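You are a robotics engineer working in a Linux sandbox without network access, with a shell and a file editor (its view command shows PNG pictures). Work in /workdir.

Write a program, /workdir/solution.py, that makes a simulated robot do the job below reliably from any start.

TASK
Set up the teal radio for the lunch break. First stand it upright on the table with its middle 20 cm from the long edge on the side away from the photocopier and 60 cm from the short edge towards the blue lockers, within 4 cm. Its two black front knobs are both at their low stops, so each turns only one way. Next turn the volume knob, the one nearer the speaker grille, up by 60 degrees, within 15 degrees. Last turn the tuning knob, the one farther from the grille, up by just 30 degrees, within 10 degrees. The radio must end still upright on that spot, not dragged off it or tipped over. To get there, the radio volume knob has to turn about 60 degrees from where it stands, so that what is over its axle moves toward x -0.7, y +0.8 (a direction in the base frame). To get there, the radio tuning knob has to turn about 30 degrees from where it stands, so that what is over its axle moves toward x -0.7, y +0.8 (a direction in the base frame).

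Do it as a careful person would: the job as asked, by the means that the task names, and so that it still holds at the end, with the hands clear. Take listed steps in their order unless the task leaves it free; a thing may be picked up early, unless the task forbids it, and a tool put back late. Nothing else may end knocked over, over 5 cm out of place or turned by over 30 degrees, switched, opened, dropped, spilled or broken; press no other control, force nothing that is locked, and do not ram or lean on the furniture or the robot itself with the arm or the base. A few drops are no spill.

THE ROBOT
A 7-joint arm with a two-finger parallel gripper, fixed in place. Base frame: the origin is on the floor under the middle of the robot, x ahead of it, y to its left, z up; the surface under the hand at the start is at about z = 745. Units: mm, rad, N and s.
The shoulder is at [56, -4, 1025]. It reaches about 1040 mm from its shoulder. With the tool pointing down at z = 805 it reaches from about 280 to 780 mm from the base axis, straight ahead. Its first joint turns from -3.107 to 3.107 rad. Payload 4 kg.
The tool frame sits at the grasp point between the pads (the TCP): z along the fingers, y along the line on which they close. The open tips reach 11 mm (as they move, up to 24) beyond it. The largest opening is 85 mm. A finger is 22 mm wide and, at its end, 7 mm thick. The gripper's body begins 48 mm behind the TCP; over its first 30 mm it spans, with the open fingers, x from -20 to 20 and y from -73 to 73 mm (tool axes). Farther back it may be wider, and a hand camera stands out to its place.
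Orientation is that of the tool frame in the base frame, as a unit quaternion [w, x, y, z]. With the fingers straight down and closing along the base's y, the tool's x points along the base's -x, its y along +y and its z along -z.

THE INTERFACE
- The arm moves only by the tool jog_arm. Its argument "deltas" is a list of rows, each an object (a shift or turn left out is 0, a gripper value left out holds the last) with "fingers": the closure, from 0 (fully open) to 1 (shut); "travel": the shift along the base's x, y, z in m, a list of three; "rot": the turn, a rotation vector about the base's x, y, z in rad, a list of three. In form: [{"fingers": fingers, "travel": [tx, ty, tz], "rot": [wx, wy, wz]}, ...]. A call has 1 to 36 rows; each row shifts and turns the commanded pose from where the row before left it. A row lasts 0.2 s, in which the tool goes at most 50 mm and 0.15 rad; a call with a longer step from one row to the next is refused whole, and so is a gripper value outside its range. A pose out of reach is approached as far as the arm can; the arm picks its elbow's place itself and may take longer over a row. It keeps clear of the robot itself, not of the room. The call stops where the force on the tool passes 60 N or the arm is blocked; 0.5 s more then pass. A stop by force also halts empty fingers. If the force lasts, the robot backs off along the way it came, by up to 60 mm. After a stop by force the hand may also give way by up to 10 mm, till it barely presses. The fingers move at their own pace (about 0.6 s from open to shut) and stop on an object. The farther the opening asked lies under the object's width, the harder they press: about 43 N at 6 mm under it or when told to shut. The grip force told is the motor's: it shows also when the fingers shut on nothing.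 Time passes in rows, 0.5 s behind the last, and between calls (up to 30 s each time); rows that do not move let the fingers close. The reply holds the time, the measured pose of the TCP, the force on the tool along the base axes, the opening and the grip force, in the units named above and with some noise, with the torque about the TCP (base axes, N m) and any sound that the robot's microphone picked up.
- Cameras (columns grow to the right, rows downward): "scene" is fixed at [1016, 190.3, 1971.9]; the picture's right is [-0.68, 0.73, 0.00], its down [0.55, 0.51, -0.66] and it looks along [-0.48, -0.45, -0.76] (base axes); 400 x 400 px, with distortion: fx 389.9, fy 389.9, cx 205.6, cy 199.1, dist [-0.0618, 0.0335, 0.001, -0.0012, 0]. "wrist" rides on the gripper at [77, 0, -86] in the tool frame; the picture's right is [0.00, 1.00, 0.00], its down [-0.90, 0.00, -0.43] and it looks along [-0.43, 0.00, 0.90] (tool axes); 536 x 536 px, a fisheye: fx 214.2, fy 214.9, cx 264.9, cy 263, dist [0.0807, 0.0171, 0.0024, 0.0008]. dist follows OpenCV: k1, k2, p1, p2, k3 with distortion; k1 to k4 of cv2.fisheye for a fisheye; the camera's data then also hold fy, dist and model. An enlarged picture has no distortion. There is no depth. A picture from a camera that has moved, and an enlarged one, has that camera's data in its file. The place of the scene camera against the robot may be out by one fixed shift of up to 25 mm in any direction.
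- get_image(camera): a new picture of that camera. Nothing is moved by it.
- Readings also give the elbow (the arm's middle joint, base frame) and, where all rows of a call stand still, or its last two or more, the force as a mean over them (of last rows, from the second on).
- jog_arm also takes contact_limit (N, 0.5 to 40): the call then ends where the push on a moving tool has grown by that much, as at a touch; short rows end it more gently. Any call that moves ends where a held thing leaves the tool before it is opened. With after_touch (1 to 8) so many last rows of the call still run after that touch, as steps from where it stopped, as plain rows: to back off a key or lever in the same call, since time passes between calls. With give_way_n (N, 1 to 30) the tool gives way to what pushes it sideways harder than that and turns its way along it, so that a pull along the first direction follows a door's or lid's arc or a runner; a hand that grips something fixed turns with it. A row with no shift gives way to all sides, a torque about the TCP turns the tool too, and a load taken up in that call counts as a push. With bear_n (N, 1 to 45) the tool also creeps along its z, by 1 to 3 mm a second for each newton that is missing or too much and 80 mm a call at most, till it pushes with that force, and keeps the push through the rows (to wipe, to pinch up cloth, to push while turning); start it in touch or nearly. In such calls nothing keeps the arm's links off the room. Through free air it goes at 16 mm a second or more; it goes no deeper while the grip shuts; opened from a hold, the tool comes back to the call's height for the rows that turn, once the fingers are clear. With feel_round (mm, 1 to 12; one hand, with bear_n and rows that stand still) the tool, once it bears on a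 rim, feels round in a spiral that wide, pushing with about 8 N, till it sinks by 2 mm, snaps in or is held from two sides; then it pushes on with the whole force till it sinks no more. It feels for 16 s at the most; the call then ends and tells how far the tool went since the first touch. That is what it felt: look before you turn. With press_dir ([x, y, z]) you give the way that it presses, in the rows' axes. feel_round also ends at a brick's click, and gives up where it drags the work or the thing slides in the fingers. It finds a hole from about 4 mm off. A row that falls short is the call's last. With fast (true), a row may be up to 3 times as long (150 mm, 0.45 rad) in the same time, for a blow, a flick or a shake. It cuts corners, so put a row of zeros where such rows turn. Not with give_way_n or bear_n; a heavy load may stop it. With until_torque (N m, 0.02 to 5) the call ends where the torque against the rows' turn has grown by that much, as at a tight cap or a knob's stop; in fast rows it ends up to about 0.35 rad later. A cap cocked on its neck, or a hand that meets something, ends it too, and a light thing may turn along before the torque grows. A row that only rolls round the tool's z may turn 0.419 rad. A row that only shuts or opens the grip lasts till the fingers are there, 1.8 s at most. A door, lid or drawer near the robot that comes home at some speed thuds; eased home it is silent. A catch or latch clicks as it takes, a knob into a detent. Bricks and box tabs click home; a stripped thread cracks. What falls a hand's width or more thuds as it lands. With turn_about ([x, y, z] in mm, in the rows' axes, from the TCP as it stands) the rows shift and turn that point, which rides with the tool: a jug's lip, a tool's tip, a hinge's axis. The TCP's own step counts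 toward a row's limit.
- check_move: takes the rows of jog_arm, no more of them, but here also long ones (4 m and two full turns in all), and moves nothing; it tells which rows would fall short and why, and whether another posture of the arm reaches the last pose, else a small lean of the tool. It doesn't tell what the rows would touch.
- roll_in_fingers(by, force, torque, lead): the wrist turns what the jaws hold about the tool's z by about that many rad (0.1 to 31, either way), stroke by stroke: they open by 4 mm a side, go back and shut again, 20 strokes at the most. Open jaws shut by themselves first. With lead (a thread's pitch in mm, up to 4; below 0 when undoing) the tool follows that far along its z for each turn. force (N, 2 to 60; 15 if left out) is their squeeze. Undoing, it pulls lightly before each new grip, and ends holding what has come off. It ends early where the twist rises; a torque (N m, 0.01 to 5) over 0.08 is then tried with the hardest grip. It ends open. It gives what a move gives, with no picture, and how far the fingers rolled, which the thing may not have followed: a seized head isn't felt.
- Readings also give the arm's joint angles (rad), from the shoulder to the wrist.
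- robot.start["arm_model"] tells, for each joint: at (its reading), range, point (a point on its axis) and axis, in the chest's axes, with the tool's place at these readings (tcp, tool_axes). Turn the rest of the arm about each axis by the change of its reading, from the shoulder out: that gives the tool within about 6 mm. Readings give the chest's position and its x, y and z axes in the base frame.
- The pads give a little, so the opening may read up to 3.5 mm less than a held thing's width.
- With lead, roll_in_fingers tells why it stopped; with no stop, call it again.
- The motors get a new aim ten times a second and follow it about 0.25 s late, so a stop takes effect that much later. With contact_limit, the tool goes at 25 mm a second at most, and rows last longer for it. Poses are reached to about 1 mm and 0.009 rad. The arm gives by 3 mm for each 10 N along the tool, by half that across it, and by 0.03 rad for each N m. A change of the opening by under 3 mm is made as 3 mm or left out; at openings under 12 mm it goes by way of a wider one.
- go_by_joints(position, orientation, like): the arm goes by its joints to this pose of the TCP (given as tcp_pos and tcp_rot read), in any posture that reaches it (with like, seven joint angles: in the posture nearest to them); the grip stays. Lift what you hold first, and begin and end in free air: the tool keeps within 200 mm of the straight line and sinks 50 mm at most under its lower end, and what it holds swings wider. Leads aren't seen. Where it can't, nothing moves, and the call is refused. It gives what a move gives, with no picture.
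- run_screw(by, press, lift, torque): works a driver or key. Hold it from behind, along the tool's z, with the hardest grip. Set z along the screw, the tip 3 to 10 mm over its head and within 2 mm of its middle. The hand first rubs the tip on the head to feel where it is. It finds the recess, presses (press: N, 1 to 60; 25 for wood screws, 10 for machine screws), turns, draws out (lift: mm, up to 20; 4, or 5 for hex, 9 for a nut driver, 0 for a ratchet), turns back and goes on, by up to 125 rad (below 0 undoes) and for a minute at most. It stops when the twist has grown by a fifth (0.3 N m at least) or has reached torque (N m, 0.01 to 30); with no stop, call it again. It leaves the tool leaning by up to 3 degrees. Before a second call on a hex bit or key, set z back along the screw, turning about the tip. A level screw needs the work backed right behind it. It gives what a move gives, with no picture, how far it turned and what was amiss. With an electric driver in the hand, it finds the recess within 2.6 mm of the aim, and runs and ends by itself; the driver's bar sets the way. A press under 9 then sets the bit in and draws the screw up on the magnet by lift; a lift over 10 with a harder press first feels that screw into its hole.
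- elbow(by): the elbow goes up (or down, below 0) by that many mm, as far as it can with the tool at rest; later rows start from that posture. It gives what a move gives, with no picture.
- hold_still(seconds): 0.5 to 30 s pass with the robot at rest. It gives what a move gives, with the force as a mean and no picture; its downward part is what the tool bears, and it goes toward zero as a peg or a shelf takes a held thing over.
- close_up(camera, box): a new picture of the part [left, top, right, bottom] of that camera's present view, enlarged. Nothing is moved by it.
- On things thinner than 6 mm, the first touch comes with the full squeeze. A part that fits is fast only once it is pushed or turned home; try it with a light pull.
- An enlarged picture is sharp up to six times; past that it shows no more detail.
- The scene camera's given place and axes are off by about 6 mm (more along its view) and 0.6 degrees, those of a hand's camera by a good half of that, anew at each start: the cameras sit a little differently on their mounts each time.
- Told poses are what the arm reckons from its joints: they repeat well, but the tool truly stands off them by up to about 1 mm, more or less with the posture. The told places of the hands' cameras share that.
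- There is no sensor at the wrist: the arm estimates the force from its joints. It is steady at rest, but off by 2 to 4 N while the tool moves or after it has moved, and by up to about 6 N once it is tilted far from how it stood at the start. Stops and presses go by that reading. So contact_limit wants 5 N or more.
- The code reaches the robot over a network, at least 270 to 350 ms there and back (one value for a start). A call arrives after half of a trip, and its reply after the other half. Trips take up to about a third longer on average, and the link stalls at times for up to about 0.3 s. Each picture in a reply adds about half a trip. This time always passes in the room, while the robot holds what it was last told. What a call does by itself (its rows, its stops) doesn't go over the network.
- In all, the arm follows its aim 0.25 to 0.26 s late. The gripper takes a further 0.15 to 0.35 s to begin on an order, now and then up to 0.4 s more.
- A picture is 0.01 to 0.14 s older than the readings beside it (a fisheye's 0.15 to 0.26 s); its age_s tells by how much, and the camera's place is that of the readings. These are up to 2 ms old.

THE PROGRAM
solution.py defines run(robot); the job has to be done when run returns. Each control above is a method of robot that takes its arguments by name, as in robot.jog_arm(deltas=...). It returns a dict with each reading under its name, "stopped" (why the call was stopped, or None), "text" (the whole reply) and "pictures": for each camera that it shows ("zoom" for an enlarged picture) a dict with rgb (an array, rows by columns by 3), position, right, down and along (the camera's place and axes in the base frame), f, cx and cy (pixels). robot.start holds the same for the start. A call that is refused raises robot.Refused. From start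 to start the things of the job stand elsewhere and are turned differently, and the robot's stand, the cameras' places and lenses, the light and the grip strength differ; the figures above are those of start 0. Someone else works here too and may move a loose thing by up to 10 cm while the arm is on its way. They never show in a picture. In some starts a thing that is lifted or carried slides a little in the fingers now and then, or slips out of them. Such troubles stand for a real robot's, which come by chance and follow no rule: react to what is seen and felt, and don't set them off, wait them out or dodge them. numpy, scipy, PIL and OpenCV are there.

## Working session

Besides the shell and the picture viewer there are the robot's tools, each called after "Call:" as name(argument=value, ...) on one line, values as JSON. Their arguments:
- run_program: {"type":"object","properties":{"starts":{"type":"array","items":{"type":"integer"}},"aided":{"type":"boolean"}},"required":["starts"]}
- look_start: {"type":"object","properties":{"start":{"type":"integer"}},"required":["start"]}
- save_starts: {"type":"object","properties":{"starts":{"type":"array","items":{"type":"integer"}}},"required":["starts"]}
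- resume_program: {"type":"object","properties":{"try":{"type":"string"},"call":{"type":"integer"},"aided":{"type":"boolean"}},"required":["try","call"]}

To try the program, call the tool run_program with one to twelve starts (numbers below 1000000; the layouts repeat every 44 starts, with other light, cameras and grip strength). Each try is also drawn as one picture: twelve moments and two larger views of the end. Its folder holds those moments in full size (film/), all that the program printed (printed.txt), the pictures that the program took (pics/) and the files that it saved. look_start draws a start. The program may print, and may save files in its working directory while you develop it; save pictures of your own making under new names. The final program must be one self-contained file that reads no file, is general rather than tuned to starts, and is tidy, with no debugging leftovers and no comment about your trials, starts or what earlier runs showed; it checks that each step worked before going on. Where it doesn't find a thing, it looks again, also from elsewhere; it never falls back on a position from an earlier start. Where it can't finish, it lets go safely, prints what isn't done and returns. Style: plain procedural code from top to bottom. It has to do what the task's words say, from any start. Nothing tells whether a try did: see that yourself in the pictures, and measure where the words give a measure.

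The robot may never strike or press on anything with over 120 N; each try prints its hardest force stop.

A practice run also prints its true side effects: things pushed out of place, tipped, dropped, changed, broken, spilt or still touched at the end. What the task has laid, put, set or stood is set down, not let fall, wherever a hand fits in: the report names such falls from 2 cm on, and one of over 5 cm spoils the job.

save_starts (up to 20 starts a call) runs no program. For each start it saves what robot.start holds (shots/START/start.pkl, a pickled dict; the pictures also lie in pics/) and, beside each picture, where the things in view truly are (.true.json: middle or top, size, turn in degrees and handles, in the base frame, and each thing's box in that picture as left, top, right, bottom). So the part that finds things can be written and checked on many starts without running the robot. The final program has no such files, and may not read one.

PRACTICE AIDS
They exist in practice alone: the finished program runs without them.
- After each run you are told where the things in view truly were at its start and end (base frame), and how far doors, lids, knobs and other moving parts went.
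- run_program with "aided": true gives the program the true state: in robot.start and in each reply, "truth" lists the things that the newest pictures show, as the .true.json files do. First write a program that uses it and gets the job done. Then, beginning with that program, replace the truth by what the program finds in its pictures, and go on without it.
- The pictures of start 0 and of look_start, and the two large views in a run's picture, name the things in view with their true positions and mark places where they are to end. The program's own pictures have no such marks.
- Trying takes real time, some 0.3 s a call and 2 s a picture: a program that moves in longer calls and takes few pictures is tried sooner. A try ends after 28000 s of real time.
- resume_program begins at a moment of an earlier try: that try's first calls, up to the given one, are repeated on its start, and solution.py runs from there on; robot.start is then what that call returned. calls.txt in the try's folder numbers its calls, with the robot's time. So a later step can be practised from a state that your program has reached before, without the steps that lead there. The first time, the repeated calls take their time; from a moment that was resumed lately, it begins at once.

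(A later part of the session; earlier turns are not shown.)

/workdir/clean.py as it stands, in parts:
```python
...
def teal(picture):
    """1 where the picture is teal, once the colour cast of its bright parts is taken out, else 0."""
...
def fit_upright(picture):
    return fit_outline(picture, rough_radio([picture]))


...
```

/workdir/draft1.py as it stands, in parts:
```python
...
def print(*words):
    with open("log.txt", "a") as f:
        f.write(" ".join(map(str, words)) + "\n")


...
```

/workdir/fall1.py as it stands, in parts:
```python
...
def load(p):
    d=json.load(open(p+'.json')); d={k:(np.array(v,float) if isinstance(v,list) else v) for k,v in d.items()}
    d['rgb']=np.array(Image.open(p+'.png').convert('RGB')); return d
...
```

View /workdir/runs/026_start227/film.png

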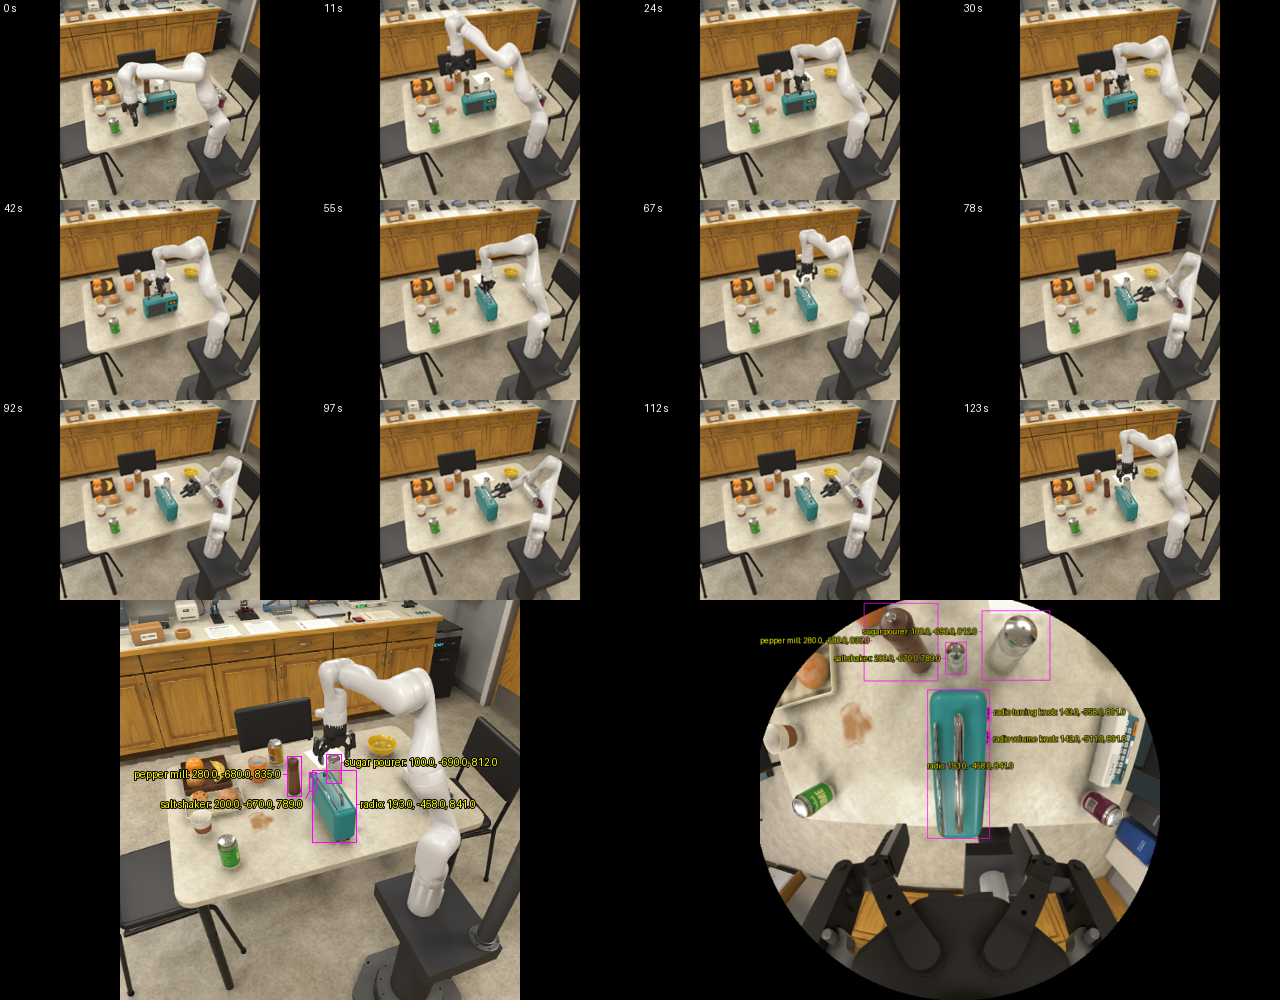

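Call:
run_program(starts=[235,236,237,238,239,240,241,242,243,244,245,246])

```text
start 235: the program ran to its end; ended at 91 s after 60 calls; force stops 0; side effects: none; picture: runs/027_start235/film.png
truly, at the start (base frame, mm): radio middle [363.0, -491.0, 841.0], turned -120.0 degrees; radio volume knob middle [293.0, -511.0, 801.0], turned to 0.0 degrees (shut 0.0, open 270.0); radio tuning knob middle [270.0, -552.0, 801.0], turned to 0.0 degrees (shut 0.0, open 270.0); empty lime can middle [550.0, -420.0, 806.0], turned -90.0 degrees
truly, at the end (base frame, mm): radio middle [144.0, -503.0, 841.0], turned -91.0 degrees; lunch table top [150.0, -700.0, 745.0], turned -90.0 degrees; radio volume knob middle [91.0, -554.0, 801.0], turned to 60.3 degrees (shut 0.0, open 270.0); radio tuning knob middle [90.0, -601.0, 801.0], turned to 30.4 degrees (shut 0.0, open 270.0); pepper mill middle [230.0, -730.0, 835.0], turned -90.0 degrees; salt shaker middle [150.0, -720.0, 789.0], turned -90.0 degrees; sugar pourer middle [50.0, -740.0, 812.0], turned -90.0 degrees
truly, parts that move: radio volume knob turns from 0 (shut) to 270 (open) degrees: 0 at the start, 0 to 60.3 on the way, 60.3 at the end; radio tuning knob turns from 0 (shut) to 270 (open) degrees: 0 at the start, 0 to 30.4 on the way, 30.4 at the end; label maker y key slides from 0 (shut) to 2 (open) mm: -0 at the start, -0 to -0 on the way, -0 at the end; label maker t key slides from 0 (shut) to 2 (open) mm: -0 at the start, -0 to -0 on the way, -0 at the end; label maker u key slides from 0 (shut) to 2 (open) mm: -0 at the start, -0 to -0 on the way, -0 at the end; label maker r key slides from 0 (shut) to 2 (open) mm: -0 at the start, -0 to -0 on the way, -0 at the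 end; label maker i key slides from 0 (shut) to 2 (open) mm: -0 at the start, -0 to -0 on the way, -0 at the end; label maker e key slides from 0 (shut) to 2 (open) mm: -0 at the start, -0 to -0 on the way, -0 at the end
The radio stands on its spot, with both knobs turned up.

start 236: the program ran to its end; ended at 101 s after 70 calls; force stops 0; side effects: none; picture: runs/027_start236/film.png
truly, at the start (base frame, mm): radio middle [342.0, -375.0, 841.0], turned -40.0 degrees; lunch table top [150.0, -600.0, 745.0], turned -90.0 degrees; radio volume knob middle [348.0, -448.0, 801.0], turned to 0.0 degrees (shut 0.0, open 270.0); radio tuning knob middle [384.0, -478.0, 801.0], turned to 0.0 degrees (shut 0.0, open 270.0); sugar pourer middle [50.0, -640.0, 812.0], turned -90.0 degrees; salt shaker middle [150.0, -620.0, 789.0], turned -90.0 degrees; pepper mill middle [230.0, -630.0, 835.0], turned -90.0 degrees; empty cherry can middle [-270.0, -300.0, 806.0], turned -40.0 degrees; label maker t key middle [-298.0, -455.0, 774.0], slid to -0.0 (shut 0.0, open 2.0); label maker y key middle [-298.0, -475.0, 774.0], slid to -0.0 (shut 0.0, open 2.0); label maker r key middle [-298.0, -435.0, 774.0], slid to -0.0 (shut 0.0, open 2.0); label maker u key middle [-298.0, -495.0, 774.0], slid to -0.0 (shut 0.0, open 2.0); label maker e key middle [-298.0, -415.0, 774.0], slid to -0.0 (shut 0.0, open 2.0); label maker i key middle [-298.0, -515.0, 774.0], slid to -0.0 (shut 0.0, open 2.0); label maker w key middle [-298.0, -395.0, 774.0], slid to -0.0 (shut 0.0, open 2.0); label maker middle [-313.0, -465.0, 776.0], turned -90.0 degrees
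truly, at the end (base frame, mm): radio middle [149.0, -403.0, 841.0], turned -90.0 degrees; lunch table top [150.0, -600.0, 745.0], turned -90.0 degrees; radio volume knob middle [97.0, -455.0, 801.0], turned to 61.3 degrees (shut 0.0, open 270.0); radio tuning knob middle [97.0, -502.0, 801.0], turned to 30.3 degrees (shut 0.0, open 270.0); pepper mill middle [230.0, -630.0, 835.0], turned -90.0 degrees; salt shaker middle [150.0, -620.0, 789.0], turned -90.0 degrees; sugar pourer middle [50.0, -640.0, 812.0], turned -90.0 degrees
truly, parts that move: radio volume knob turns from 0 (shut) to 270 (open) degrees: 0 at the start, 0 to 61.3 on the way, 61.3 at the end; radio tuning knob turns from 0 (shut) to 270 (open) degrees: 0 at the start, 0 to 30.3 on the way, 30.3 at the end; label maker t key slides from 0 (shut) to 2 (open) mm: -0 at the start, -0 to -0 on the way, -0 at the end; label maker y key slides from 0 (shut) to 2 (open) mm: -0 at the start, -0 to -0 on the way, -0 at the end; label maker r key slides from 0 (shut) to 2 (open) mm: -0 at the start, -0 to -0 on the way, -0 at the end; label maker u key slides from 0 (shut) to 2 (open) mm: -0 at the start, -0 to -0 on the way, -0 at the end; label maker e key slides from 0 (shut) to 2 (open) mm: -0 at the start, -0 to -0 on the way, -0 at the end; label maker i key slides from 0 (shut) to 2 (open) mm: -0 at the start, -0 to -0 on the way, -0 at the end
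The radio stands on its spot, with both knobs turned up.

start 237: the program ran to its end; ended at 98 s after 60 calls; force stops 0; side effects: none; picture: runs/027_start237/film.png
truly, at the start (base frame, mm): radio middle [275.0, -336.0, 841.0], turned -26.0 degrees; lunch table top [100.0, -650.0, 745.0], turned -90.0 degrees; radio volume knob middle [300.0, -405.0, 801.0], turned to 0.0 degrees (shut 0.0, open 270.0); radio tuning knob middle [342.0, -426.0, 801.0], turned to 0.0 degrees (shut 0.0, open 270.0); empty lime can middle [500.0, -370.0, 806.0], turned -90.0 degrees; paper cup middle [570.0, -550.0, 790.0], turned -90.0 degrees
truly, at the end (base frame, mm): radio middle [93.0, -453.0, 841.0], turned -91.0 degrees; lunch table top [100.0, -650.0, 745.0], turned -90.0 degrees; radio volume knob middle [40.0, -504.0, 801.0], turned to 60.4 degrees (shut 0.0, open 270.0); radio tuning knob middle [40.0, -551.0, 801.0], turned to 31.1 degrees (shut 0.0, open 270.0); pepper mill middle [180.0, -680.0, 835.0], turned -90.0 degrees; salt shaker middle [100.0, -670.0, 789.0], turned -90.0 degrees; sugar pourer middle [0.0, -690.0, 812.0], turned -90.0 degrees
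truly, parts that move: radio volume knob turns from 0 (shut) to 270 (open) degrees: 0 at the start, 0 to 60.4 on the way, 60.4 at the end; radio tuning knob turns from 0 (shut) to 270 (open) degrees: 0 at the start, 0 to 31.1 on the way, 31.1 at the end; label maker g key slides from 0 (shut) to 2 (open) mm: -0 at the start, -0 to -0 on the way, -0 at the end; label maker h key slides from 0 (shut) to 2 (open) mm: -0 at the start, -0 to -0 on the way, -0 at the end; label maker f key slides from 0 (shut) to 2 (open) mm: -0 at the start, -0 to -0 on the way, -0 at the end; label maker j key slides from 0 (shut) to 2 (open) mm: -0 at the start, -0 to -0 on the way, -0 at the end; label maker k key slides from 0 (shut) to 2 (open) mm: -0 at the start, -0 to -0 on the way, -0 at the end; label maker l key slides from 0 (shut) to 2 (open) mm: -0 at the start, -0 to -0 on the way, -0 at the end
The radio stands on its spot, with both knobs turned up.

start 238: the program ran to its end; ended at 99 s after 61 calls; force stops 0; side effects: none; picture: runs/027_start238/film.png
truly, at the start (base frame, mm): radio middle [304.0, -629.0, 841.0], turned -97.0 degrees; lunch table top [100.0, -650.0, 745.0], turned -90.0 degrees; radio volume knob middle [246.0, -674.0, 801.0], turned to 0.0 degrees (shut 0.0, open 270.0); radio tuning knob middle [240.0, -720.0, 801.0], turned to 0.0 degrees (shut 0.0, open 270.0); sugar pourer middle [0.0, -690.0, 812.0], turned -90.0 degrees; salt shaker middle [100.0, -670.0, 789.0], turned -90.0 degrees; pepper mill middle [180.0, -680.0, 835.0], turned -90.0 degrees; empty cherry can middle [-320.0, -350.0, 806.0], turned -40.0 degrees; label maker e key middle [-348.0, -465.0, 774.0], slid to -0.0 (shut 0.0, open 2.0); label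 maker w key middle [-348.0, -445.0, 774.0], slid to -0.0 (shut 0.0, open 2.0); label maker r key middle [-348.0, -485.0, 774.0], slid to -0.0 (shut 0.0, open 2.0); label maker t key middle [-348.0, -505.0, 774.0], slid to -0.0 (shut 0.0, open 2.0); label maker y key middle [-348.0, -525.0, 774.0], slid to -0.0 (shut 0.0, open 2.0); label maker middle [-363.0, -515.0, 776.0], turned -90.0 degrees; label maker u key middle [-348.0, -545.0, 774.0], slid to -0.0 (shut 0.0, open 2.0); label maker i key middle [-348.0, -565.0, 774.0], slid to -0.0 (shut 0.0, open 2.0)
truly, at the end (base frame, mm): radio middle [97.0, -452.0, 841.0], turned -91.0 degrees; lunch table top [100.0, -650.0, 745.0], turned -90.0 degrees; radio volume knob middle [45.0, -503.0, 801.0], turned to 59.6 degrees (shut 0.0, open 270.0); radio tuning knob middle [44.0, -550.0, 801.0], turned to 30.7 degrees (shut 0.0, open 270.0); pepper mill middle [180.0, -680.0, 835.0], turned -90.0 degrees; salt shaker middle [100.0, -670.0, 789.0], turned -90.0 degrees; sugar pourer middle [0.0, -690.0, 812.0], turned -90.0 degrees
truly, parts that move: radio volume knob turns from 0 (shut) to 270 (open) degrees: 0 at the start, 0 to 59.8 on the way, 59.6 at the end; radio tuning knob turns from 0 (shut) to 270 (open) degrees: 0 at the start, 0 to 30.7 on the way, 30.7 at the end; label maker e key slides from 0 (shut) to 2 (open) mm: -0 at the start, -0 to -0 on the way, -0 at the end; label maker w key slides from 0 (shut) to 2 (open) mm: -0 at the start, -0 to -0 on the way, -0 at the end; label maker r key slides from 0 (shut) to 2 (open) mm: -0 at the start, -0 to -0 on the way, -0 at the end; label maker t key slides from 0 (shut) to 2 (open) mm: -0 at the start, -0 to -0 on the way, -0 at the end; label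 maker y key slides from 0 (shut) to 2 (open) mm: -0 at the start, -0 to -0 on the way, -0 at the end; label maker u key slides from 0 (shut) to 2 (open) mm: -0 at the start, -0 to -0 on the way, -0 at the end
The radio stands on its spot, with both knobs turned up.

start 239: the program ran to its end; ended at 97 s after 61 calls; force stops 0; side effects: none; picture: runs/027_start239/film.png
truly, at the start (base frame, mm): radio middle [355.0, -398.0, 841.0], turned -50.0 degrees; lunch table top [150.0, -650.0, 745.0], turned -90.0 degrees; radio volume knob middle [350.0, -471.0, 801.0], turned to 0.0 degrees (shut 0.0, open 270.0); radio tuning knob middle [380.0, -507.0, 801.0], turned to 0.0 degrees (shut 0.0, open 270.0); empty cherry can middle [-270.0, -350.0, 806.0], turned -40.0 degrees; label maker w key middle [-298.0, -445.0, 774.0], slid to -0.0 (shut 0.0, open 2.0); sugar pourer middle [50.0, -690.0, 812.0], turned -90.0 degrees; label maker e key middle [-298.0, -465.0, 774.0], slid to -0.0 (shut 0.0, open 2.0); label maker q key middle [-298.0, -425.0, 774.0], slid to -0.0 (shut 0.0, open 2.0); label maker r key middle [-298.0, -485.0, 774.0], slid to -0.0 (shut 0.0, open 2.0); label maker t key middle [-298.0, -505.0, 774.0], slid to -0.0 (shut 0.0, open 2.0); label maker y key middle [-298.0, -525.0, 774.0], slid to -0.0 (shut 0.0, open 2.0); label maker middle [-313.0, -515.0, 776.0], turned -90.0 degrees; label maker u key middle [-298.0, -545.0, 774.0], slid to -0.0 (shut 0.0, open 2.0); label maker s key middle [-318.0, -455.0, 774.0], slid to -0.0 (shut 0.0, open 2.0); label maker a key middle [-318.0, -435.0, 774.0], slid to -0.0 (shut 0.0, open 2.0)
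truly, at the end (base frame, mm): radio middle [144.0, -451.0, 841.0], turned -91.0 degrees; lunch table top [150.0, -650.0, 745.0], turned -90.0 degrees; radio volume knob middle [91.0, -501.0, 801.0], turned to 60.1 degrees (shut 0.0, open 270.0); radio tuning knob middle [90.0, -548.0, 801.0], turned to 29.7 degrees (shut 0.0, open 270.0); pepper mill middle [230.0, -680.0, 835.0], turned -90.0 degrees; salt shaker middle [150.0, -670.0, 789.0], turned -90.0 degrees; sugar pourer middle [50.0, -690.0, 812.0], turned -90.0 degrees
truly, parts that move: radio volume knob turns from 0 (shut) to 270 (open) degrees: 0 at the start, 0 to 60.1 on the way, 60.1 at the end; radio tuning knob turns from 0 (shut) to 270 (open) degrees: 0 at the start, 0 to 29.7 on the way, 29.7 at the end; label maker w key slides from 0 (shut) to 2 (open) mm: -0 at the start, -0 to -0 on the way, -0 at the end; label maker e key slides from 0 (shut) to 2 (open) mm: -0 at the start, -0 to -0 on the way, -0 at the end; label maker q key slides from 0 (shut) to 2 (open) mm: -0 at the start, -0 to -0 on the way, -0 at the end; label maker r key slides from 0 (shut) to 2 (open) mm: -0 at the start, -0 to -0 on the way, -0 at the end; label maker t key slides from 0 (shut) to 2 (open) mm: -0 at the start, -0 to -0 on the way, -0 at the end; label maker y key slides from 0 (shut) to 2 (open) mm: -0 at the start, -0 to -0 on the way, -0 at the end
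The radio stands on its spot, with both knobs turned up.

start 240: the program ran to its end; ended at 103 s after 62 calls; force stops 0; side effects: none; picture: runs/027_start240/film.png
truly, at the start (base frame, mm): radio middle [195.0, -583.0, 841.0], turned 180.0 degrees; radio volume knob middle [143.0, -531.0, 801.0], turned to 0.0 degrees (shut 0.0, open 270.0); radio tuning knob middle [96.0, -531.0, 801.0], turned to 0.0 degrees (shut 0.0, open 270.0); sugar pourer middle [50.0, -690.0, 812.0], turned -90.0 degrees; pepper mill middle [230.0, -680.0, 835.0], turned -90.0 degrees; empty cherry can middle [-270.0, -350.0, 806.0], turned -40.0 degrees
truly, at the end (base frame, mm): radio middle [147.0, -452.0, 841.0], turned -91.0 degrees; lunch table top [150.0, -650.0, 745.0], turned -90.0 degrees; radio volume knob middle [95.0, -503.0, 801.0], turned to 59.5 degrees (shut 0.0, open 270.0); radio tuning knob middle [95.0, -550.0, 801.0], turned to 30.0 degrees (shut 0.0, open 270.0); pepper mill middle [230.0, -680.0, 835.0], turned -90.0 degrees; salt shaker middle [150.0, -670.0, 789.0], turned -90.0 degrees; sugar pourer middle [50.0, -690.0, 812.0], turned -90.0 degrees
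truly, parts that move: radio volume knob turns from 0 (shut) to 270 (open) degrees: 0 at the start, 0 to 59.7 on the way, 59.5 at the end; radio tuning knob turns from 0 (shut) to 270 (open) degrees: 0 at the start, 0 to 30.1 on the way, 30 at the end; label maker g key slides from 0 (shut) to 2 (open) mm: -0 at the start, -0 to -0 on the way, -0 at the end; label maker f key slides from 0 (shut) to 2 (open) mm: -0 at the start, -0 to -0 on the way, -0 at the end; label maker h key slides from 0 (shut) to 2 (open) mm: -0 at the start, -0 to -0 on the way, -0 at the end; label maker j key slides from 0 (shut) to 2 (open) mm: -0 at the start, -0 to -0 on the way, -0 at the end; label maker k key slides from 0 (shut) to 2 (open) mm: -0 at the start, -0 to -0 on the way, -0 at the end; label maker l key slides from 0 (shut) to 2 (open) mm: -0 at the start, -0 to -0 on the way, -0 at the end
The radio stands on its spot, with both knobs turned up.

start 241: the program ran to its end; ended at 137 s after 89 calls; force stops 0; side effects: none; picture: runs/027_start241/film.png
truly, at the start (base frame, mm): radio middle [344.0, -339.0, 841.0], turned -165.0 degrees; lunch table top [150.0, -650.0, 745.0], turned -90.0 degrees; radio volume knob middle [281.0, -302.0, 801.0], turned to 0.0 degrees (shut 0.0, open 270.0); radio tuning knob middle [235.0, -314.0, 801.0], turned to 0.0 degrees (shut 0.0, open 270.0); empty lime can middle [550.0, -370.0, 806.0], turned -90.0 degrees
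truly, at the end (base frame, mm): radio middle [147.0, -448.0, 841.0], turned -91.0 degrees; lunch table top [150.0, -650.0, 745.0], turned -90.0 degrees; radio volume knob middle [95.0, -499.0, 801.0], turned to 60.9 degrees (shut 0.0, open 270.0); radio tuning knob middle [94.0, -545.0, 801.0], turned to 30.7 degrees (shut 0.0, open 270.0); pepper mill middle [230.0, -680.0, 835.0], turned -90.0 degrees; salt shaker middle [150.0, -670.0, 789.0], turned -90.0 degrees; sugar pourer middle [50.0, -690.0, 812.0], turned -90.0 degrees
truly, parts that move: radio volume knob turns from 0 (shut) to 270 (open) degrees: 0 at the start, 0 to 61 on the way, 60.9 at the end; radio tuning knob turns from 0 (shut) to 270 (open) degrees: 0 at the start, 0 to 30.7 on the way, 30.7 at the end; label maker g key slides from 0 (shut) to 2 (open) mm: -0 at the start, -0 to -0 on the way, -0 at the end; label maker f key slides from 0 (shut) to 2 (open) mm: -0 at the start, -0 to -0 on the way, -0 at the end; label maker h key slides from 0 (shut) to 2 (open) mm: -0 at the start, -0 to -0 on the way, -0 at the end; label maker j key slides from 0 (shut) to 2 (open) mm: -0 at the start, -0 to -0 on the way, -0 at the end; label maker k key slides from 0 (shut) to 2 (open) mm: -0 at the start, -0 to -0 on the way, -0 at the end; label maker l key slides from 0 (shut) to 2 (open) mm: -0 at the start, -0 to -0 on the way, -0 at the end
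The radio stands on its spot, with both knobs turned up.

start 242: the program ran to its end; ended at 95 s after 59 calls; force stops 0; side effects: none; picture: runs/027_start242/film.png
truly, at the start (base frame, mm): radio middle [277.0, -477.0, 841.0], turned -92.0 degrees; lunch table top [150.0, -650.0, 745.0], turned -90.0 degrees; radio volume knob middle [224.0, -528.0, 801.0], turned to 0.0 degrees (shut 0.0, open 270.0); radio tuning knob middle [223.0, -575.0, 801.0], turned to 0.0 degrees (shut 0.0, open 270.0); pepper mill middle [230.0, -680.0, 835.0], turned -90.0 degrees; salt shaker middle [150.0, -670.0, 789.0], turned -90.0 degrees; sugar pourer middle [50.0, -690.0, 812.0], turned -90.0 degrees
truly, at the end (base frame, mm): radio middle [143.0, -455.0, 841.0], turned -91.0 degrees; lunch table top [150.0, -650.0, 745.0], turned -90.0 degrees; radio volume knob middle [91.0, -506.0, 801.0], turned to 59.9 degrees (shut 0.0, open 270.0); radio tuning knob middle [90.0, -553.0, 801.0], turned to 30.0 degrees (shut 0.0, open 270.0); pepper mill middle [230.0, -680.0, 835.0], turned -90.0 degrees; salt shaker middle [150.0, -670.0, 789.0], turned -90.0 degrees; sugar pourer middle [50.0, -690.0, 812.0], turned -90.0 degrees
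truly, parts that move: radio volume knob turns from 0 (shut) to 270 (open) degrees: 0 at the start, 0 to 59.9 on the way, 59.9 at the end; radio tuning knob turns from 0 (shut) to 270 (open) degrees: 0 at the start, 0 to 30 on the way, 30 at the end; label maker y key slides from 0 (shut) to 2 (open) mm: -0 at the start, -0 to -0 on the way, -0 at the end; label maker t key slides from 0 (shut) to 2 (open) mm: -0 at the start, -0 to -0 on the way, -0 at the end; label maker u key slides from 0 (shut) to 2 (open) mm: -0 at the start, -0 to -0 on the way, -0 at the end; label maker r key slides from 0 (shut) to 2 (open) mm: -0 at the start, -0 to -0 on the way, -0 at the end; label maker i key slides from 0 (shut) to 2 (open) mm: -0 at the start, -0 to -0 on the way, -0 at the end; label maker e key slides from 0 (shut) to 2 (open) mm: -0 at the start, -0 to -0 on the way, -0 at the end
The radio stands on its spot, with both knobs turned up.

start 243: the program ran to its end; ended at 106 s after 62 calls; force stops 0; side effects: none; picture: runs/027_start243/film.png
truly, at the start (base frame, mm): radio middle [316.0, -476.0, 841.0], turned 114.0 degrees; radio volume knob middle [342.0, -408.0, 801.0], turned to 0.0 degrees (shut 0.0, open 270.0); radio tuning knob middle [323.0, -365.0, 801.0], turned to 0.0 degrees (shut 0.0, open 270.0); empty lime can middle [600.0, -370.0, 806.0], turned -90.0 degrees
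truly, at the end (base frame, mm): radio middle [192.0, -459.0, 841.0], turned -90.0 degrees; lunch table top [200.0, -650.0, 745.0], turned -90.0 degrees; radio volume knob middle [141.0, -511.0, 801.0], turned to 59.9 degrees (shut 0.0, open 270.0); radio tuning knob middle [141.0, -558.0, 801.0], turned to 30.0 degrees (shut 0.0, open 270.0); pepper mill middle [280.0, -680.0, 835.0], turned -90.0 degrees; salt shaker middle [200.0, -670.0, 789.0], turned -90.0 degrees; sugar pourer middle [100.0, -690.0, 812.0], turned -90.0 degrees
truly, parts that move: radio volume knob turns from 0 (shut) to 270 (open) degrees: 0 at the start, 0 to 59.9 on the way, 59.9 at the end; radio tuning knob turns from 0 (shut) to 270 (open) degrees: 0 at the start, 0 to 30 on the way, 30 at the end; label maker g key slides from 0 (shut) to 2 (open) mm: -0 at the start, -0 to -0 on the way, -0 at the end; label maker h key slides from 0 (shut) to 2 (open) mm: -0 at the start, -0 to -0 on the way, -0 at the end; label maker f key slides from 0 (shut) to 2 (open) mm: -0 at the start, -0 to -0 on the way, -0 at the end; label maker j key slides from 0 (shut) to 2 (open) mm: -0 at the start, -0 to -0 on the way, -0 at the end; label maker d key slides from 0 (shut) to 2 (open) mm: -0 at the start, -0 to -0 on the way, -0 at the end; label maker k key slides from 0 (shut) to 2 (open) mm: -0 at the start, -0 to -0 on the way, -0 at the end
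The radio stands on its spot, with both knobs turned up.

start 244: the program ran to its end; ended at 133 s after 88 calls; force stops 0; side effects: none; picture: runs/027_start244/film.png
truly, at the start (base frame, mm): radio middle [283.0, -498.0, 841.0], turned -170.0 degrees; lunch table top [100.0, -650.0, 745.0], turned -90.0 degrees; radio volume knob middle [223.0, -456.0, 801.0], turned to 0.0 degrees (shut 0.0, open 270.0); radio tuning knob middle [177.0, -464.0, 801.0], turned to 0.0 degrees (shut 0.0, open 270.0); empty cherry can middle [-320.0, -350.0, 806.0], turned -40.0 degrees; label maker q key middle [-348.0, -425.0, 774.0], slid to -0.0 (shut 0.0, open 2.0); label maker w key middle [-348.0, -445.0, 774.0], slid to -0.0 (shut 0.0, open 2.0); label maker e key middle [-348.0, -465.0, 774.0], slid to -0.0 (shut 0.0, open 2.0); sugar pourer middle [0.0, -690.0, 812.0], turned -90.0 degrees; label maker r key middle [-348.0, -485.0, 774.0], slid to -0.0 (shut 0.0, open 2.0); label maker a key middle [-368.0, -435.0, 774.0], slid to -0.0 (shut 0.0, open 2.0); label maker t key middle [-348.0, -505.0, 774.0], slid to -0.0 (shut 0.0, open 2.0); label maker s key middle [-368.0, -455.0, 774.0], slid to -0.0 (shut 0.0, open 2.0); label maker d key middle [-368.0, -475.0, 774.0], slid to -0.0 (shut 0.0, open 2.0); label maker y key middle [-348.0, -525.0, 774.0], slid to -0.0 (shut 0.0, open 2.0); label maker middle [-363.0, -515.0, 776.0], turned -90.0 degrees
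truly, at the end (base frame, mm): radio middle [100.0, -453.0, 841.0], turned -90.0 degrees; lunch table top [100.0, -650.0, 745.0], turned -90.0 degrees; radio volume knob middle [48.0, -505.0, 801.0], turned to 60.4 degrees (shut 0.0, open 270.0); radio tuning knob middle [48.0, -551.0, 801.0], turned to 29.6 degrees (shut 0.0, open 270.0); pepper mill middle [180.0, -680.0, 835.0], turned -90.0 degrees; salt shaker middle [100.0, -670.0, 789.0], turned -90.0 degrees; sugar pourer middle [0.0, -690.0, 812.0], turned -90.0 degrees
truly, parts that move: radio volume knob turns from 0 (shut) to 270 (open) degrees: 0 at the start, 0 to 60.4 on the way, 60.4 at the end; radio tuning knob turns from 0 (shut) to 270 (open) degrees: 0 at the start, 0 to 29.6 on the way, 29.6 at the end; label maker q key slides from 0 (shut) to 2 (open) mm: -0 at the start, -0 to -0 on the way, -0 at the end; label maker w key slides from 0 (shut) to 2 (open) mm: -0 at the start, -0 to -0 on the way, -0 at the end; label maker e key slides from 0 (shut) to 2 (open) mm: -0 at the start, -0 to -0 on the way, -0 at the end; label maker r key slides from 0 (shut) to 2 (open) mm: -0 at the start, -0 to -0 on the way, -0 at the end; label maker a key slides from 0 (shut) to 2 (open) mm: -0 at the start, -0 to -0 on the way, -0 at the end; label maker t key slides from 0 (shut) to 2 (open) mm: -0 at the start, -0 to -0 on the way, -0 at the end
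The radio stands on its spot, with both knobs turned up.

start 245: the program ran to its end; ended at 118 s after 74 calls; force stops 0; side effects: none; picture: runs/027_start245/film.png
truly, at the start (base frame, mm): radio middle [259.0, -435.0, 841.0], turned 89.0 degrees; lunch table top [150.0, -650.0, 745.0], turned -90.0 degrees; radio volume knob middle [311.0, -383.0, 801.0], turned to 0.0 degrees (shut 0.0, open 270.0); radio tuning knob middle [311.0, -337.0, 801.0], turned to 0.0 degrees (shut 0.0, open 270.0); empty lime can middle [550.0, -370.0, 806.0], turned -90.0 degrees; paper cup middle [620.0, -550.0, 790.0], turned -90.0 degrees; pepper mill middle [230.0, -680.0, 835.0], turned -90.0 degrees
truly, at the end (base frame, mm): radio middle [151.0, -454.0, 841.0], turned -90.0 degrees; lunch table top [150.0, -650.0, 745.0], turned -90.0 degrees; radio volume knob middle [100.0, -507.0, 801.0], turned to 59.8 degrees (shut 0.0, open 270.0); radio tuning knob middle [100.0, -553.0, 801.0], turned to 29.5 degrees (shut 0.0, open 270.0); pepper mill middle [230.0, -680.0, 835.0], turned -90.0 degrees; salt shaker middle [150.0, -670.0, 789.0], turned -90.0 degrees; sugar pourer middle [50.0, -690.0, 812.0], turned -90.0 degrees
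truly, parts that move: radio volume knob turns from 0 (shut) to 270 (open) degrees: 0 at the start, 0 to 60.1 on the way, 59.8 at the end; radio tuning knob turns from 0 (shut) to 270 (open) degrees: 0 at the start, 0 to 29.6 on the way, 29.5 at the end; label maker h key slides from 0 (shut) to 2 (open) mm: -0 at the start, -0 to -0 on the way, -0 at the end; label maker j key slides from 0 (shut) to 2 (open) mm: -0 at the start, -0 to -0 on the way, -0 at the end; label maker k key slides from 0 (shut) to 2 (open) mm: -0 at the start, -0 to -0 on the way, -0 at the end; label maker l key slides from 0 (shut) to 2 (open) mm: -0 at the start, -0 to -0 on the way, -0 at the end; label maker v key slides from 0 (shut) to 2 (open) mm: -0 at the start, -0 to -0 on the way, -0 at the end; label maker b key slides from 0 (shut) to 2 (open) mm: -0 at the start, -0 to -0 on the way, -0 at the end
The radio stands on its spot, with both knobs turned up.

start 246: the program ran to its end; ended at 101 s after 60 calls; force stops 0; side effects: none; picture: runs/027_start246/film.png
truly, at the start (base frame, mm): radio middle [358.0, -473.0, 841.0], turned -164.0 degrees; lunch table top [200.0, -650.0, 745.0], turned -90.0 degrees; radio volume knob middle [294.0, -437.0, 801.0], turned to 0.0 degrees (shut 0.0, open 270.0); radio tuning knob middle [249.0, -450.0, 801.0], turned to 0.0 degrees (shut 0.0, open 270.0); empty lime can middle [600.0, -370.0, 806.0], turned -90.0 degrees; paper cup middle [670.0, -550.0, 790.0], turned -90.0 degrees
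truly, at the end (base frame, mm): radio middle [193.0, -458.0, 841.0], turned -89.0 degrees; lunch table top [200.0, -650.0, 745.0], turned -90.0 degrees; radio volume knob middle [143.0, -511.0, 801.0], turned to 59.2 degrees (shut 0.0, open 270.0); radio tuning knob middle [143.0, -558.0, 801.0], turned to 29.4 degrees (shut 0.0, open 270.0); pepper mill middle [280.0, -680.0, 835.0], turned -90.0 degrees; salt shaker middle [200.0, -670.0, 789.0], turned -90.0 degrees; sugar pourer middle [100.0, -690.0, 812.0], turned -90.0 degrees
truly, parts that move: radio volume knob turns from 0 (shut) to 270 (open) degrees: 0 at the start, 0 to 59.3 on the way, 59.2 at the end; radio tuning knob turns from 0 (shut) to 270 (open) degrees: 0 at the start, 0 to 29.6 on the way, 29.4 at the end; label maker g key slides from 0 (shut) to 2 (open) mm: -0 at the start, -0 to -0 on the way, -0 at the end; label maker f key slides from 0 (shut) to 2 (open) mm: -0 at the start, -0 to -0 on the way, -0 at the end; label maker h key slides from 0 (shut) to 2 (open) mm: -0 at the start, -0 to -0 on the way, -0 at the end; label maker d key slides from 0 (shut) to 2 (open) mm: -0 at the start, -0 to -0 on the way, -0 at the end; label maker j key slides from 0 (shut) to 2 (open) mm: -0 at the start, -0 to -0 on the way, -0 at the end; label maker k key slides from 0 (shut) to 2 (open) mm: -0 at the start, -0 to -0 on the way, -0 at the end
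The radio stands on its spot, with both knobs turned up.
```

```bash
cd /workdir; cat > seq.py <<'EOF'
import sys,glob,json,os,numpy as np
from PIL import Image
import clean as S
for d in sum((sorted(glob.glob(a)) for a in sys.argv[1:]),[]):
    L=[l.split() for l in open(d+'/calls.txt')]
    s=''.join({'jog_arm':'j','get_image':'I','close_up':'C'}.get(l[3],'?') for l in L)
    print(d,len(L),s)
    if os.environ.get('V'):
        for f in sorted(glob.glob(d+'/pics/*wrist.png')):
            m=json.load(open(f[:-4]+'.json'))
            p={k:(np.array(v) if isinstance(v,list) else v) for k,v in m.items()}
            p['rgb']=np.array(Image.open(f).convert('RGB'))
            if p['along'][2]>-0.85 or p['position'][2]>1200: continue
            pose,share=S.fit_upright(p)
            print('   ',os.path.basename(f),np.round(p['position']),None if pose is None else (np.round(pose[:2]),round(np.degrees(pose[2]))%180),round(share,2))
EOF
python seq.py 'runs/026_*' 'runs/027_*'; cat runs/027_start241/pics/003_wrist.json | head -c 600; echo; V=1 python seq.py runs/026_start227 runs/027_start236 runs/027_start241 runs/027_start244 runs/027_start245
```

```text
runs/026_start223 60 jjIjIjIjIjIjjIjjjjjjjjjIjIjICjICjjjjjjICjICjICjjjjjjICjICjjI
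runs/026_start224 62 jjIjIjIjIjIjjIjjjjjjjjjjjIjIjICjICjjjjjjICjICjICjjjjjjICjICjjI
runs/026_start225 64 jjIjIjIjIjIjjIjjjjjjjjjjjjjIjIjICjICjjjjjjICjICjICjjjjjjICjICjjI
runs/026_start226 60 jjIjIjIjIjIjjIjjjjjjjjjIjIjICjICjjjjjjICjICjICjjjjjjICjICjjI
runs/026_start227 73 jjIjIjIjIjIjjIjjjjjjIjIjjIjjjjjjjjjjIjIjICjICjjjjjjICjICjICjjjjjjICjICjjI
runs/026_start228 61 jIjIjIjIjIjjIjjjjjjjjjjjIjIjICjICjjjjjjICjICjICjjjjjjICjICjjI
runs/026_start229 63 jjIjIjIjIjIjjIjjjjjjjjjjjjIjIjICjICjjjjjjICjICjICjjjjjjICjICjjI
runs/026_start230 63 jjIjIjIjIjIjjIjjjjjjjjjjjjIjIjICjICjjjjjjICjICjICjjjjjjICjICjjI
runs/026_start231 59 jIjIjIjIjIjjIjjjjjjjjjIjIjICjICjjjjjjICjICjICjjjjjjICjICjjI
runs/026_start232 60 jIjIjIjIjIjjIjjjjjjjjjjIjIjICjICjjjjjjICjICjICjjjjjjICjICjjI
runs/026_start233 63 jjIjIjIjIjIjIjjIjjjjjjjjjjIjIjICjICjjjjjjICjICjICjjjjjjICjICjjI
runs/026_start234 63 jjIjIjIjIjIjjIjjjjjjjjjjjjIjIjICjICjjjjjjICjICjICjjjjjjICjICjjI
runs/027_start235 60 jjIjIjIjIjIjjIjjjjjjjjjIjIjICjICjjjjjjICjICjICjjjjjjICjICjjI
runs/027_start236 70 jIjIjIjIjIjjIjjjjjjjjjIjIjICjICjjjjjjICjICjjjjjjICjICjICjjjjjjICjICjjI
runs/027_start237 60 jIjIjIjIjIjjIjjjjjjjjjjIjIjICjICjjjjjjICjICjICjjjjjjICjICjjI
runs/027_start238 61 jjIjIjIjIjIjjIjjjjjjjjjjIjIjICjICjjjjjjICjICjICjjjjjjICjICjjI
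runs/027_start239 61 jjIjIjIjIjIjjIjjjjjjjjjjIjIjICjICjjjjjjICjICjICjjjjjjICjICjjI
runs/027_start240 62 jjIjIjIjIjIjjIjjjjjjjjjjjIjIjICjICjjjjjjICjICjICjjjjjjICjICjjI
runs/027_start241 89 jjIjIjIjIjIjjIjjjjjjIjIjIjjIjjjjjjjjIjIjIjjIjjjjjjjjIjIjICjICjjjjjjICjICjICjjjjjjICjICjjI
runs/027_start242 59 jIjIjIjIjIjjIjjjjjjjjjIjIjICjICjjjjjjICjICjICjjjjjjICjICjjI
runs/027_start243 62 jIjIjIjIjIjjIjjjjjjjjjjjjIjIjICjICjjjjjjICjICjICjjjjjjICjICjjI
runs/027_start244 88 jIjIjIjIjIjjIjjjjjjjjIjIjIjjIjjjjjjIjIjIjjIjjjjjjjjIjIjICjICjjjjjjICjICjICjjjjjjICjICjjI
runs/027_start245 74 jjIjIjIjIjIjjIjjjjjjjjjjIjIjjIjjjjjjjIjIjICjICjjjjjjICjICjICjjjjjjICjICjjI
runs/027_start246 60 jIjIjIjIjIjjIjjjjjjjjjjIjIjICjICjjjjjjICjICjICjjjjjjICjICjjI

runs/026_start227 73 jjIjIjIjIjIjjIjjjjjjIjIjjIjjjjjjjjjjIjIjICjICjjjjjjICjICjICjjjjjjICjICjjI
    000_wrist.png [ 416. -198. 1089.] None 0.0
    012_wrist.png [ 321. -473. 1126.] (array([ 239., -478.]), 178) 1.0
    014_wrist.png [ 320. -481. 1068.] (array([ 239., -478.]), 178) 1.0
    018_wrist.png [ 320. -481. 1026.] (array([ 238., -477.]), 178) 0.97
    026_wrist.png [ 312. -438. 1126.] (array([ 237., -453.]), 1) 1.0
    029_wrist.png [ 318. -450. 1067.] (array([ 237., -452.]), 1) 1.0
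    033_wrist.png [ 318. -451. 1027.] (array([ 237., -452.]), 1) 0.97
    048_wrist.png [ 195. -531. 1124.] (array([ 192., -450.]), 90) 1.0
    050_wrist.png [  97. -518. 1125.] (array([ 190., -456.]), 89) 0.66
    092_wrist.png [ 194. -531. 1126.] (array([ 191., -454.]), 91) 0.99
runs/027_start236 70 jIjIjIjIjIjjIjjjjjjjjjIjIjICjICjjjjjjICjICjjjjjjICjICjICjjjjjjICjICjjI
    000_wrist.png [ -72. -460. 1134.] (array([ 345., -370.]), 140) 0.58
    010_wrist.png [ 395. -428. 1126.] (array([ 348., -386.]), 141) 0.56
    012_wrist.png [ 398. -425. 1067.] (array([ 348., -388.]), 141) 0.54
    016_wrist.png [ 398. -425. 1027.] (array([ 350., -390.]), 143) 0.41
    028_wrist.png [ 148. -479. 1124.] (array([ 146., -416.]), 91) 0.58
    031_wrist.png [  54. -468. 1124.] (array([ 163., -410.]), 90) 0.59
    085_wrist.png [ 148. -481. 1125.] (array([ 148., -416.]), 89) 0.54
runs/027_start241 89 jjIjIjIjIjIjjIjjjjjjIjIjIjjIjjjjjjjjIjIjIjjIjjjjjjjjIjIjICjICjjjjjjICjICjICjjjjjjICjICjjI
    000_wrist.png [ 465.  -48. 1098.] (array([ 388., -244.]), 116) 0.62
    011_wrist.png [ 276. -358. 1125.] (array([ 345., -344.]), 15) 1.0
    014_wrist.png [ 272. -359. 1068.] (array([ 345., -344.]), 15) 1.0
    018_wrist.png [ 271. -359. 1027.] (array([ 345., -345.]), 15) 0.79
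    026_wrist.png [ 271. -426. 1125.] (array([ 347., -365.]), 17) 1.0
    029_wrist.png [ 272. -380. 1125.] (array([ 347., -365.]), 16) 1.0
    031_wrist.png [ 275. -381. 1068.] (array([ 348., -365.]), 16) 0.89
    035_wrist.png [ 274. -380. 1027.] (array([ 347., -365.]), 16) 1.0
    046_wrist.png [ 165. -525. 1125.] (array([ 218., -446.]), 68) 0.9
    049_wrist.png [ 185. -514. 1126.] (array([ 218., -446.]), 68) 1.0
    051_wrist.png [ 186. -514. 1068.] (array([ 218., -446.]), 68) 0.97
    055_wrist.png [ 185. -514. 1027.] (array([ 218., -447.]), 68) 0.95
    066_wrist.png [ 148. -527. 1125.] (array([ 154., -452.]), 90) 0.99
    069_wrist.png [  56. -512. 1125.] (array([ 148., -444.]), 90) 0.74
    109_wrist.png [ 150. -527. 1125.] (array([ 153., -447.]), 89) 1.0
runs/027_start244 88 jIjIjIjIjIjjIjjjjjjjjIjIjIjjIjjjjjjIjIjIjjIjjjjjjjjIjIjICjICjjjjjjICjICjICjjjjjjICjICjjI
    000_wrist.png [-145. -371. 1145.] (array([ 192., -490.]), 167) 0.19
    010_wrist.png [ 209. -512. 1126.] (array([ 281., -502.]), 10) 1.0
    012_wrist.png [ 207. -511. 1068.] (array([ 280., -502.]), 10) 0.9
    016_wrist.png [ 206. -511. 1027.] (array([ 280., -501.]), 10) 0.9
    027_wrist.png [ 101. -529. 1126.] (array([ 133., -454.]), 79) 0.93
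    029_wrist.png [ 113. -527. 1124.] (array([ 132., -454.]), 79) 1.0
    032_wrist.png [ 113. -526. 1068.] (array([ 132., -454.]), 79) 0.97
    036_wrist.png [ 114. -528. 1026.] (array([ 131., -454.]), 79) 0.96
    044_wrist.png [ 100. -530. 1126.] (array([ 134., -457.]), 81) 0.85
    047_wrist.png [ 118. -530. 1126.] (array([ 134., -457.]), 81) 1.0
    049_wrist.png [ 117. -530. 1068.] (array([ 133., -457.]), 81) 0.94
    053_wrist.png [ 117. -531. 1027.] (array([ 132., -457.]), 82) 0.94
    064_wrist.png [  99. -530. 1125.] (array([ 104., -455.]), 91) 1.0
    067_wrist.png [   4. -517. 1126.] (array([ 103., -448.]), 91) 0.83
    108_wrist.png [  99. -530. 1125.] (array([ 102., -455.]), 90) 0.99
runs/027_start245 74 jjIjIjIjIjIjjIjjjjjjjjjjIjIjjIjjjjjjjIjIjICjICjjjjjjICjICjICjjjjjjICjICjjI
    000_wrist.png [ 304. -343. 1101.] (array([ 255., -435.]), 90) 0.83
    012_wrist.png [ 262. -364. 1126.] (array([ 260., -430.]), 90) 1.0
    014_wrist.png [ 262. -357. 1067.] (array([ 260., -430.]), 90) 0.92
    018_wrist.png [ 260. -358. 1027.] (array([ 260., -431.]), 90) 0.87
    032_wrist.png [ 186. -532. 1125.] (array([ 173., -458.]), 117) 0.8
    034_wrist.png [ 207. -526. 1066.] (array([ 175., -458.]), 116) 1.0
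    038_wrist.png [ 208. -524. 1027.] (array([ 174., -458.]), 117) 1.0
    048_wrist.png [ 152. -536. 1125.] (array([ 151., -459.]), 90) 1.0
    051_wrist.png [  57. -519. 1125.] (array([ 157., -454.]), 91) 0.83
    092_wrist.png [ 152. -533. 1126.] (array([ 150., -461.]), 91) 1.0cat: runs/027_start241/pics/003_wrist.json: No such file or directory
```

```bash
cd /workdir; cat > maskv.py <<'EOF'
import sys,json,numpy as np,cv2
from PIL import Image
import clean as S
def load(f):
    m=json.load(open(f[:-4]+'.json'))
    p={k:(np.array(v) if isinstance(v,list) else v) for k,v in m.items()}
    p['rgb']=np.array(Image.open(f).convert('RGB')); return p
if __name__=='__main__':
    top,bot=[],[]
    for f in sys.argv[1:]:
        p=load(f); m=S.teal(p)
        v=p['rgb'].copy(); v[m>0]=(0.4*v[m>0]+0.6*np.array([255,0,255])).astype(np.uint8)
        top.append(p['rgb']); bot.append(v)
    Image.fromarray(np.vstack([np.hstack(top),np.hstack(bot)])).save('tmp_mask.png')
EOF
d=runs/027_start236/pics; ls $d | tr '\n' ' '; python maskv.py $d/010_wrist.png $d/016_wrist.png $d/085_wrist.png
```

```text
000_scene.json 000_scene.png 000_wrist.json 000_wrist.png 002_wrist.json 002_wrist.png 005_wrist.json 005_wrist.png 007_wrist.json 007_wrist.png 010_wrist.json 010_wrist.png 012_wrist.json 012_wrist.png 016_wrist.json 016_wrist.png 028_wrist.json 028_wrist.png 031_wrist.json 031_wrist.png 033_wrist.json 033_wrist.png 034_zoom.json 034_zoom.png 037_wrist.json 037_wrist.png 038_zoom.json 038_zoom.png 047_wrist.json 047_wrist.png 048_zoom.json 048_zoom.png 050_wrist.json 050_wrist.png 051_zoom.json 051_zoom.png 060_wrist.json 060_wrist.png 061_zoom.json 061_zoom.png 063_wrist.json 063_wrist.png 064_zoom.json 064_zoom.png 067_wrist.json 067_wrist.png 068_zoom.json 068_zoom.png 076_wrist.json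 076_wrist.png 078_zoom.json 078_zoom.png 080_wrist.json 080_wrist.png 081_zoom.json 081_zoom.png 085_wrist.json 085_wrist.png 
```

View /workdir/tmp_mask.png

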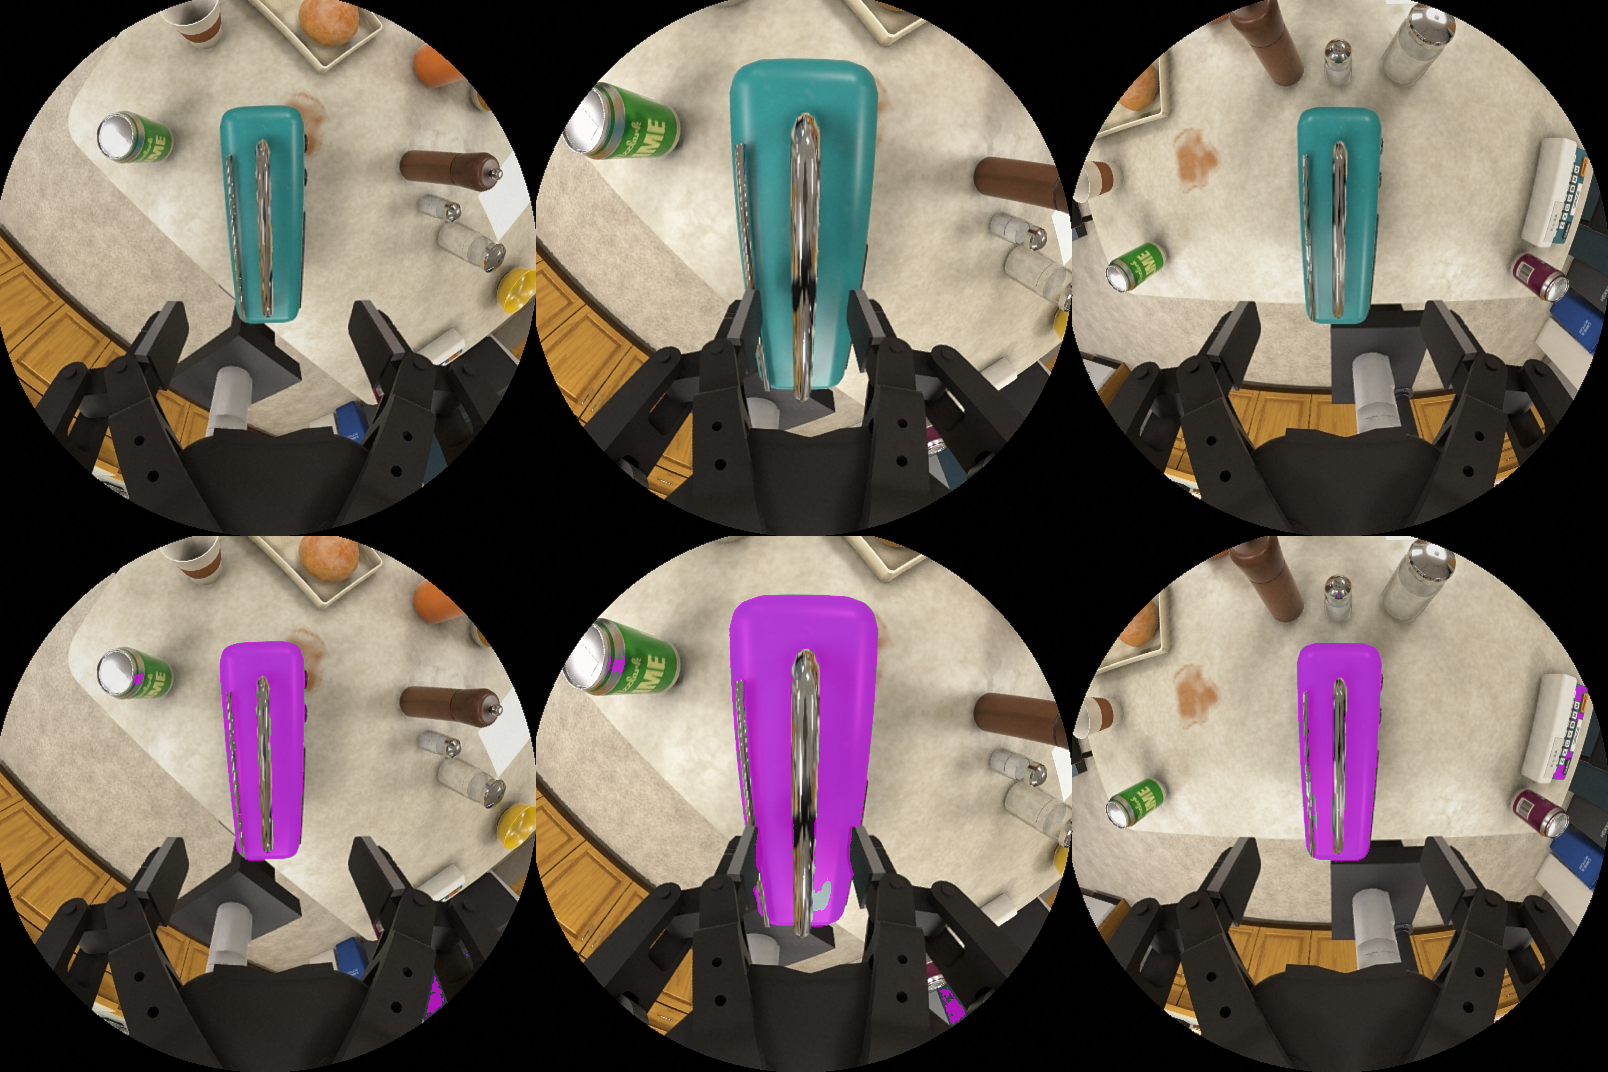

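Call:
save_starts(starts=[236])

```text
shots/236: start.pkl, pics/000_scene.true.json, pics/000_wrist.true.json
```

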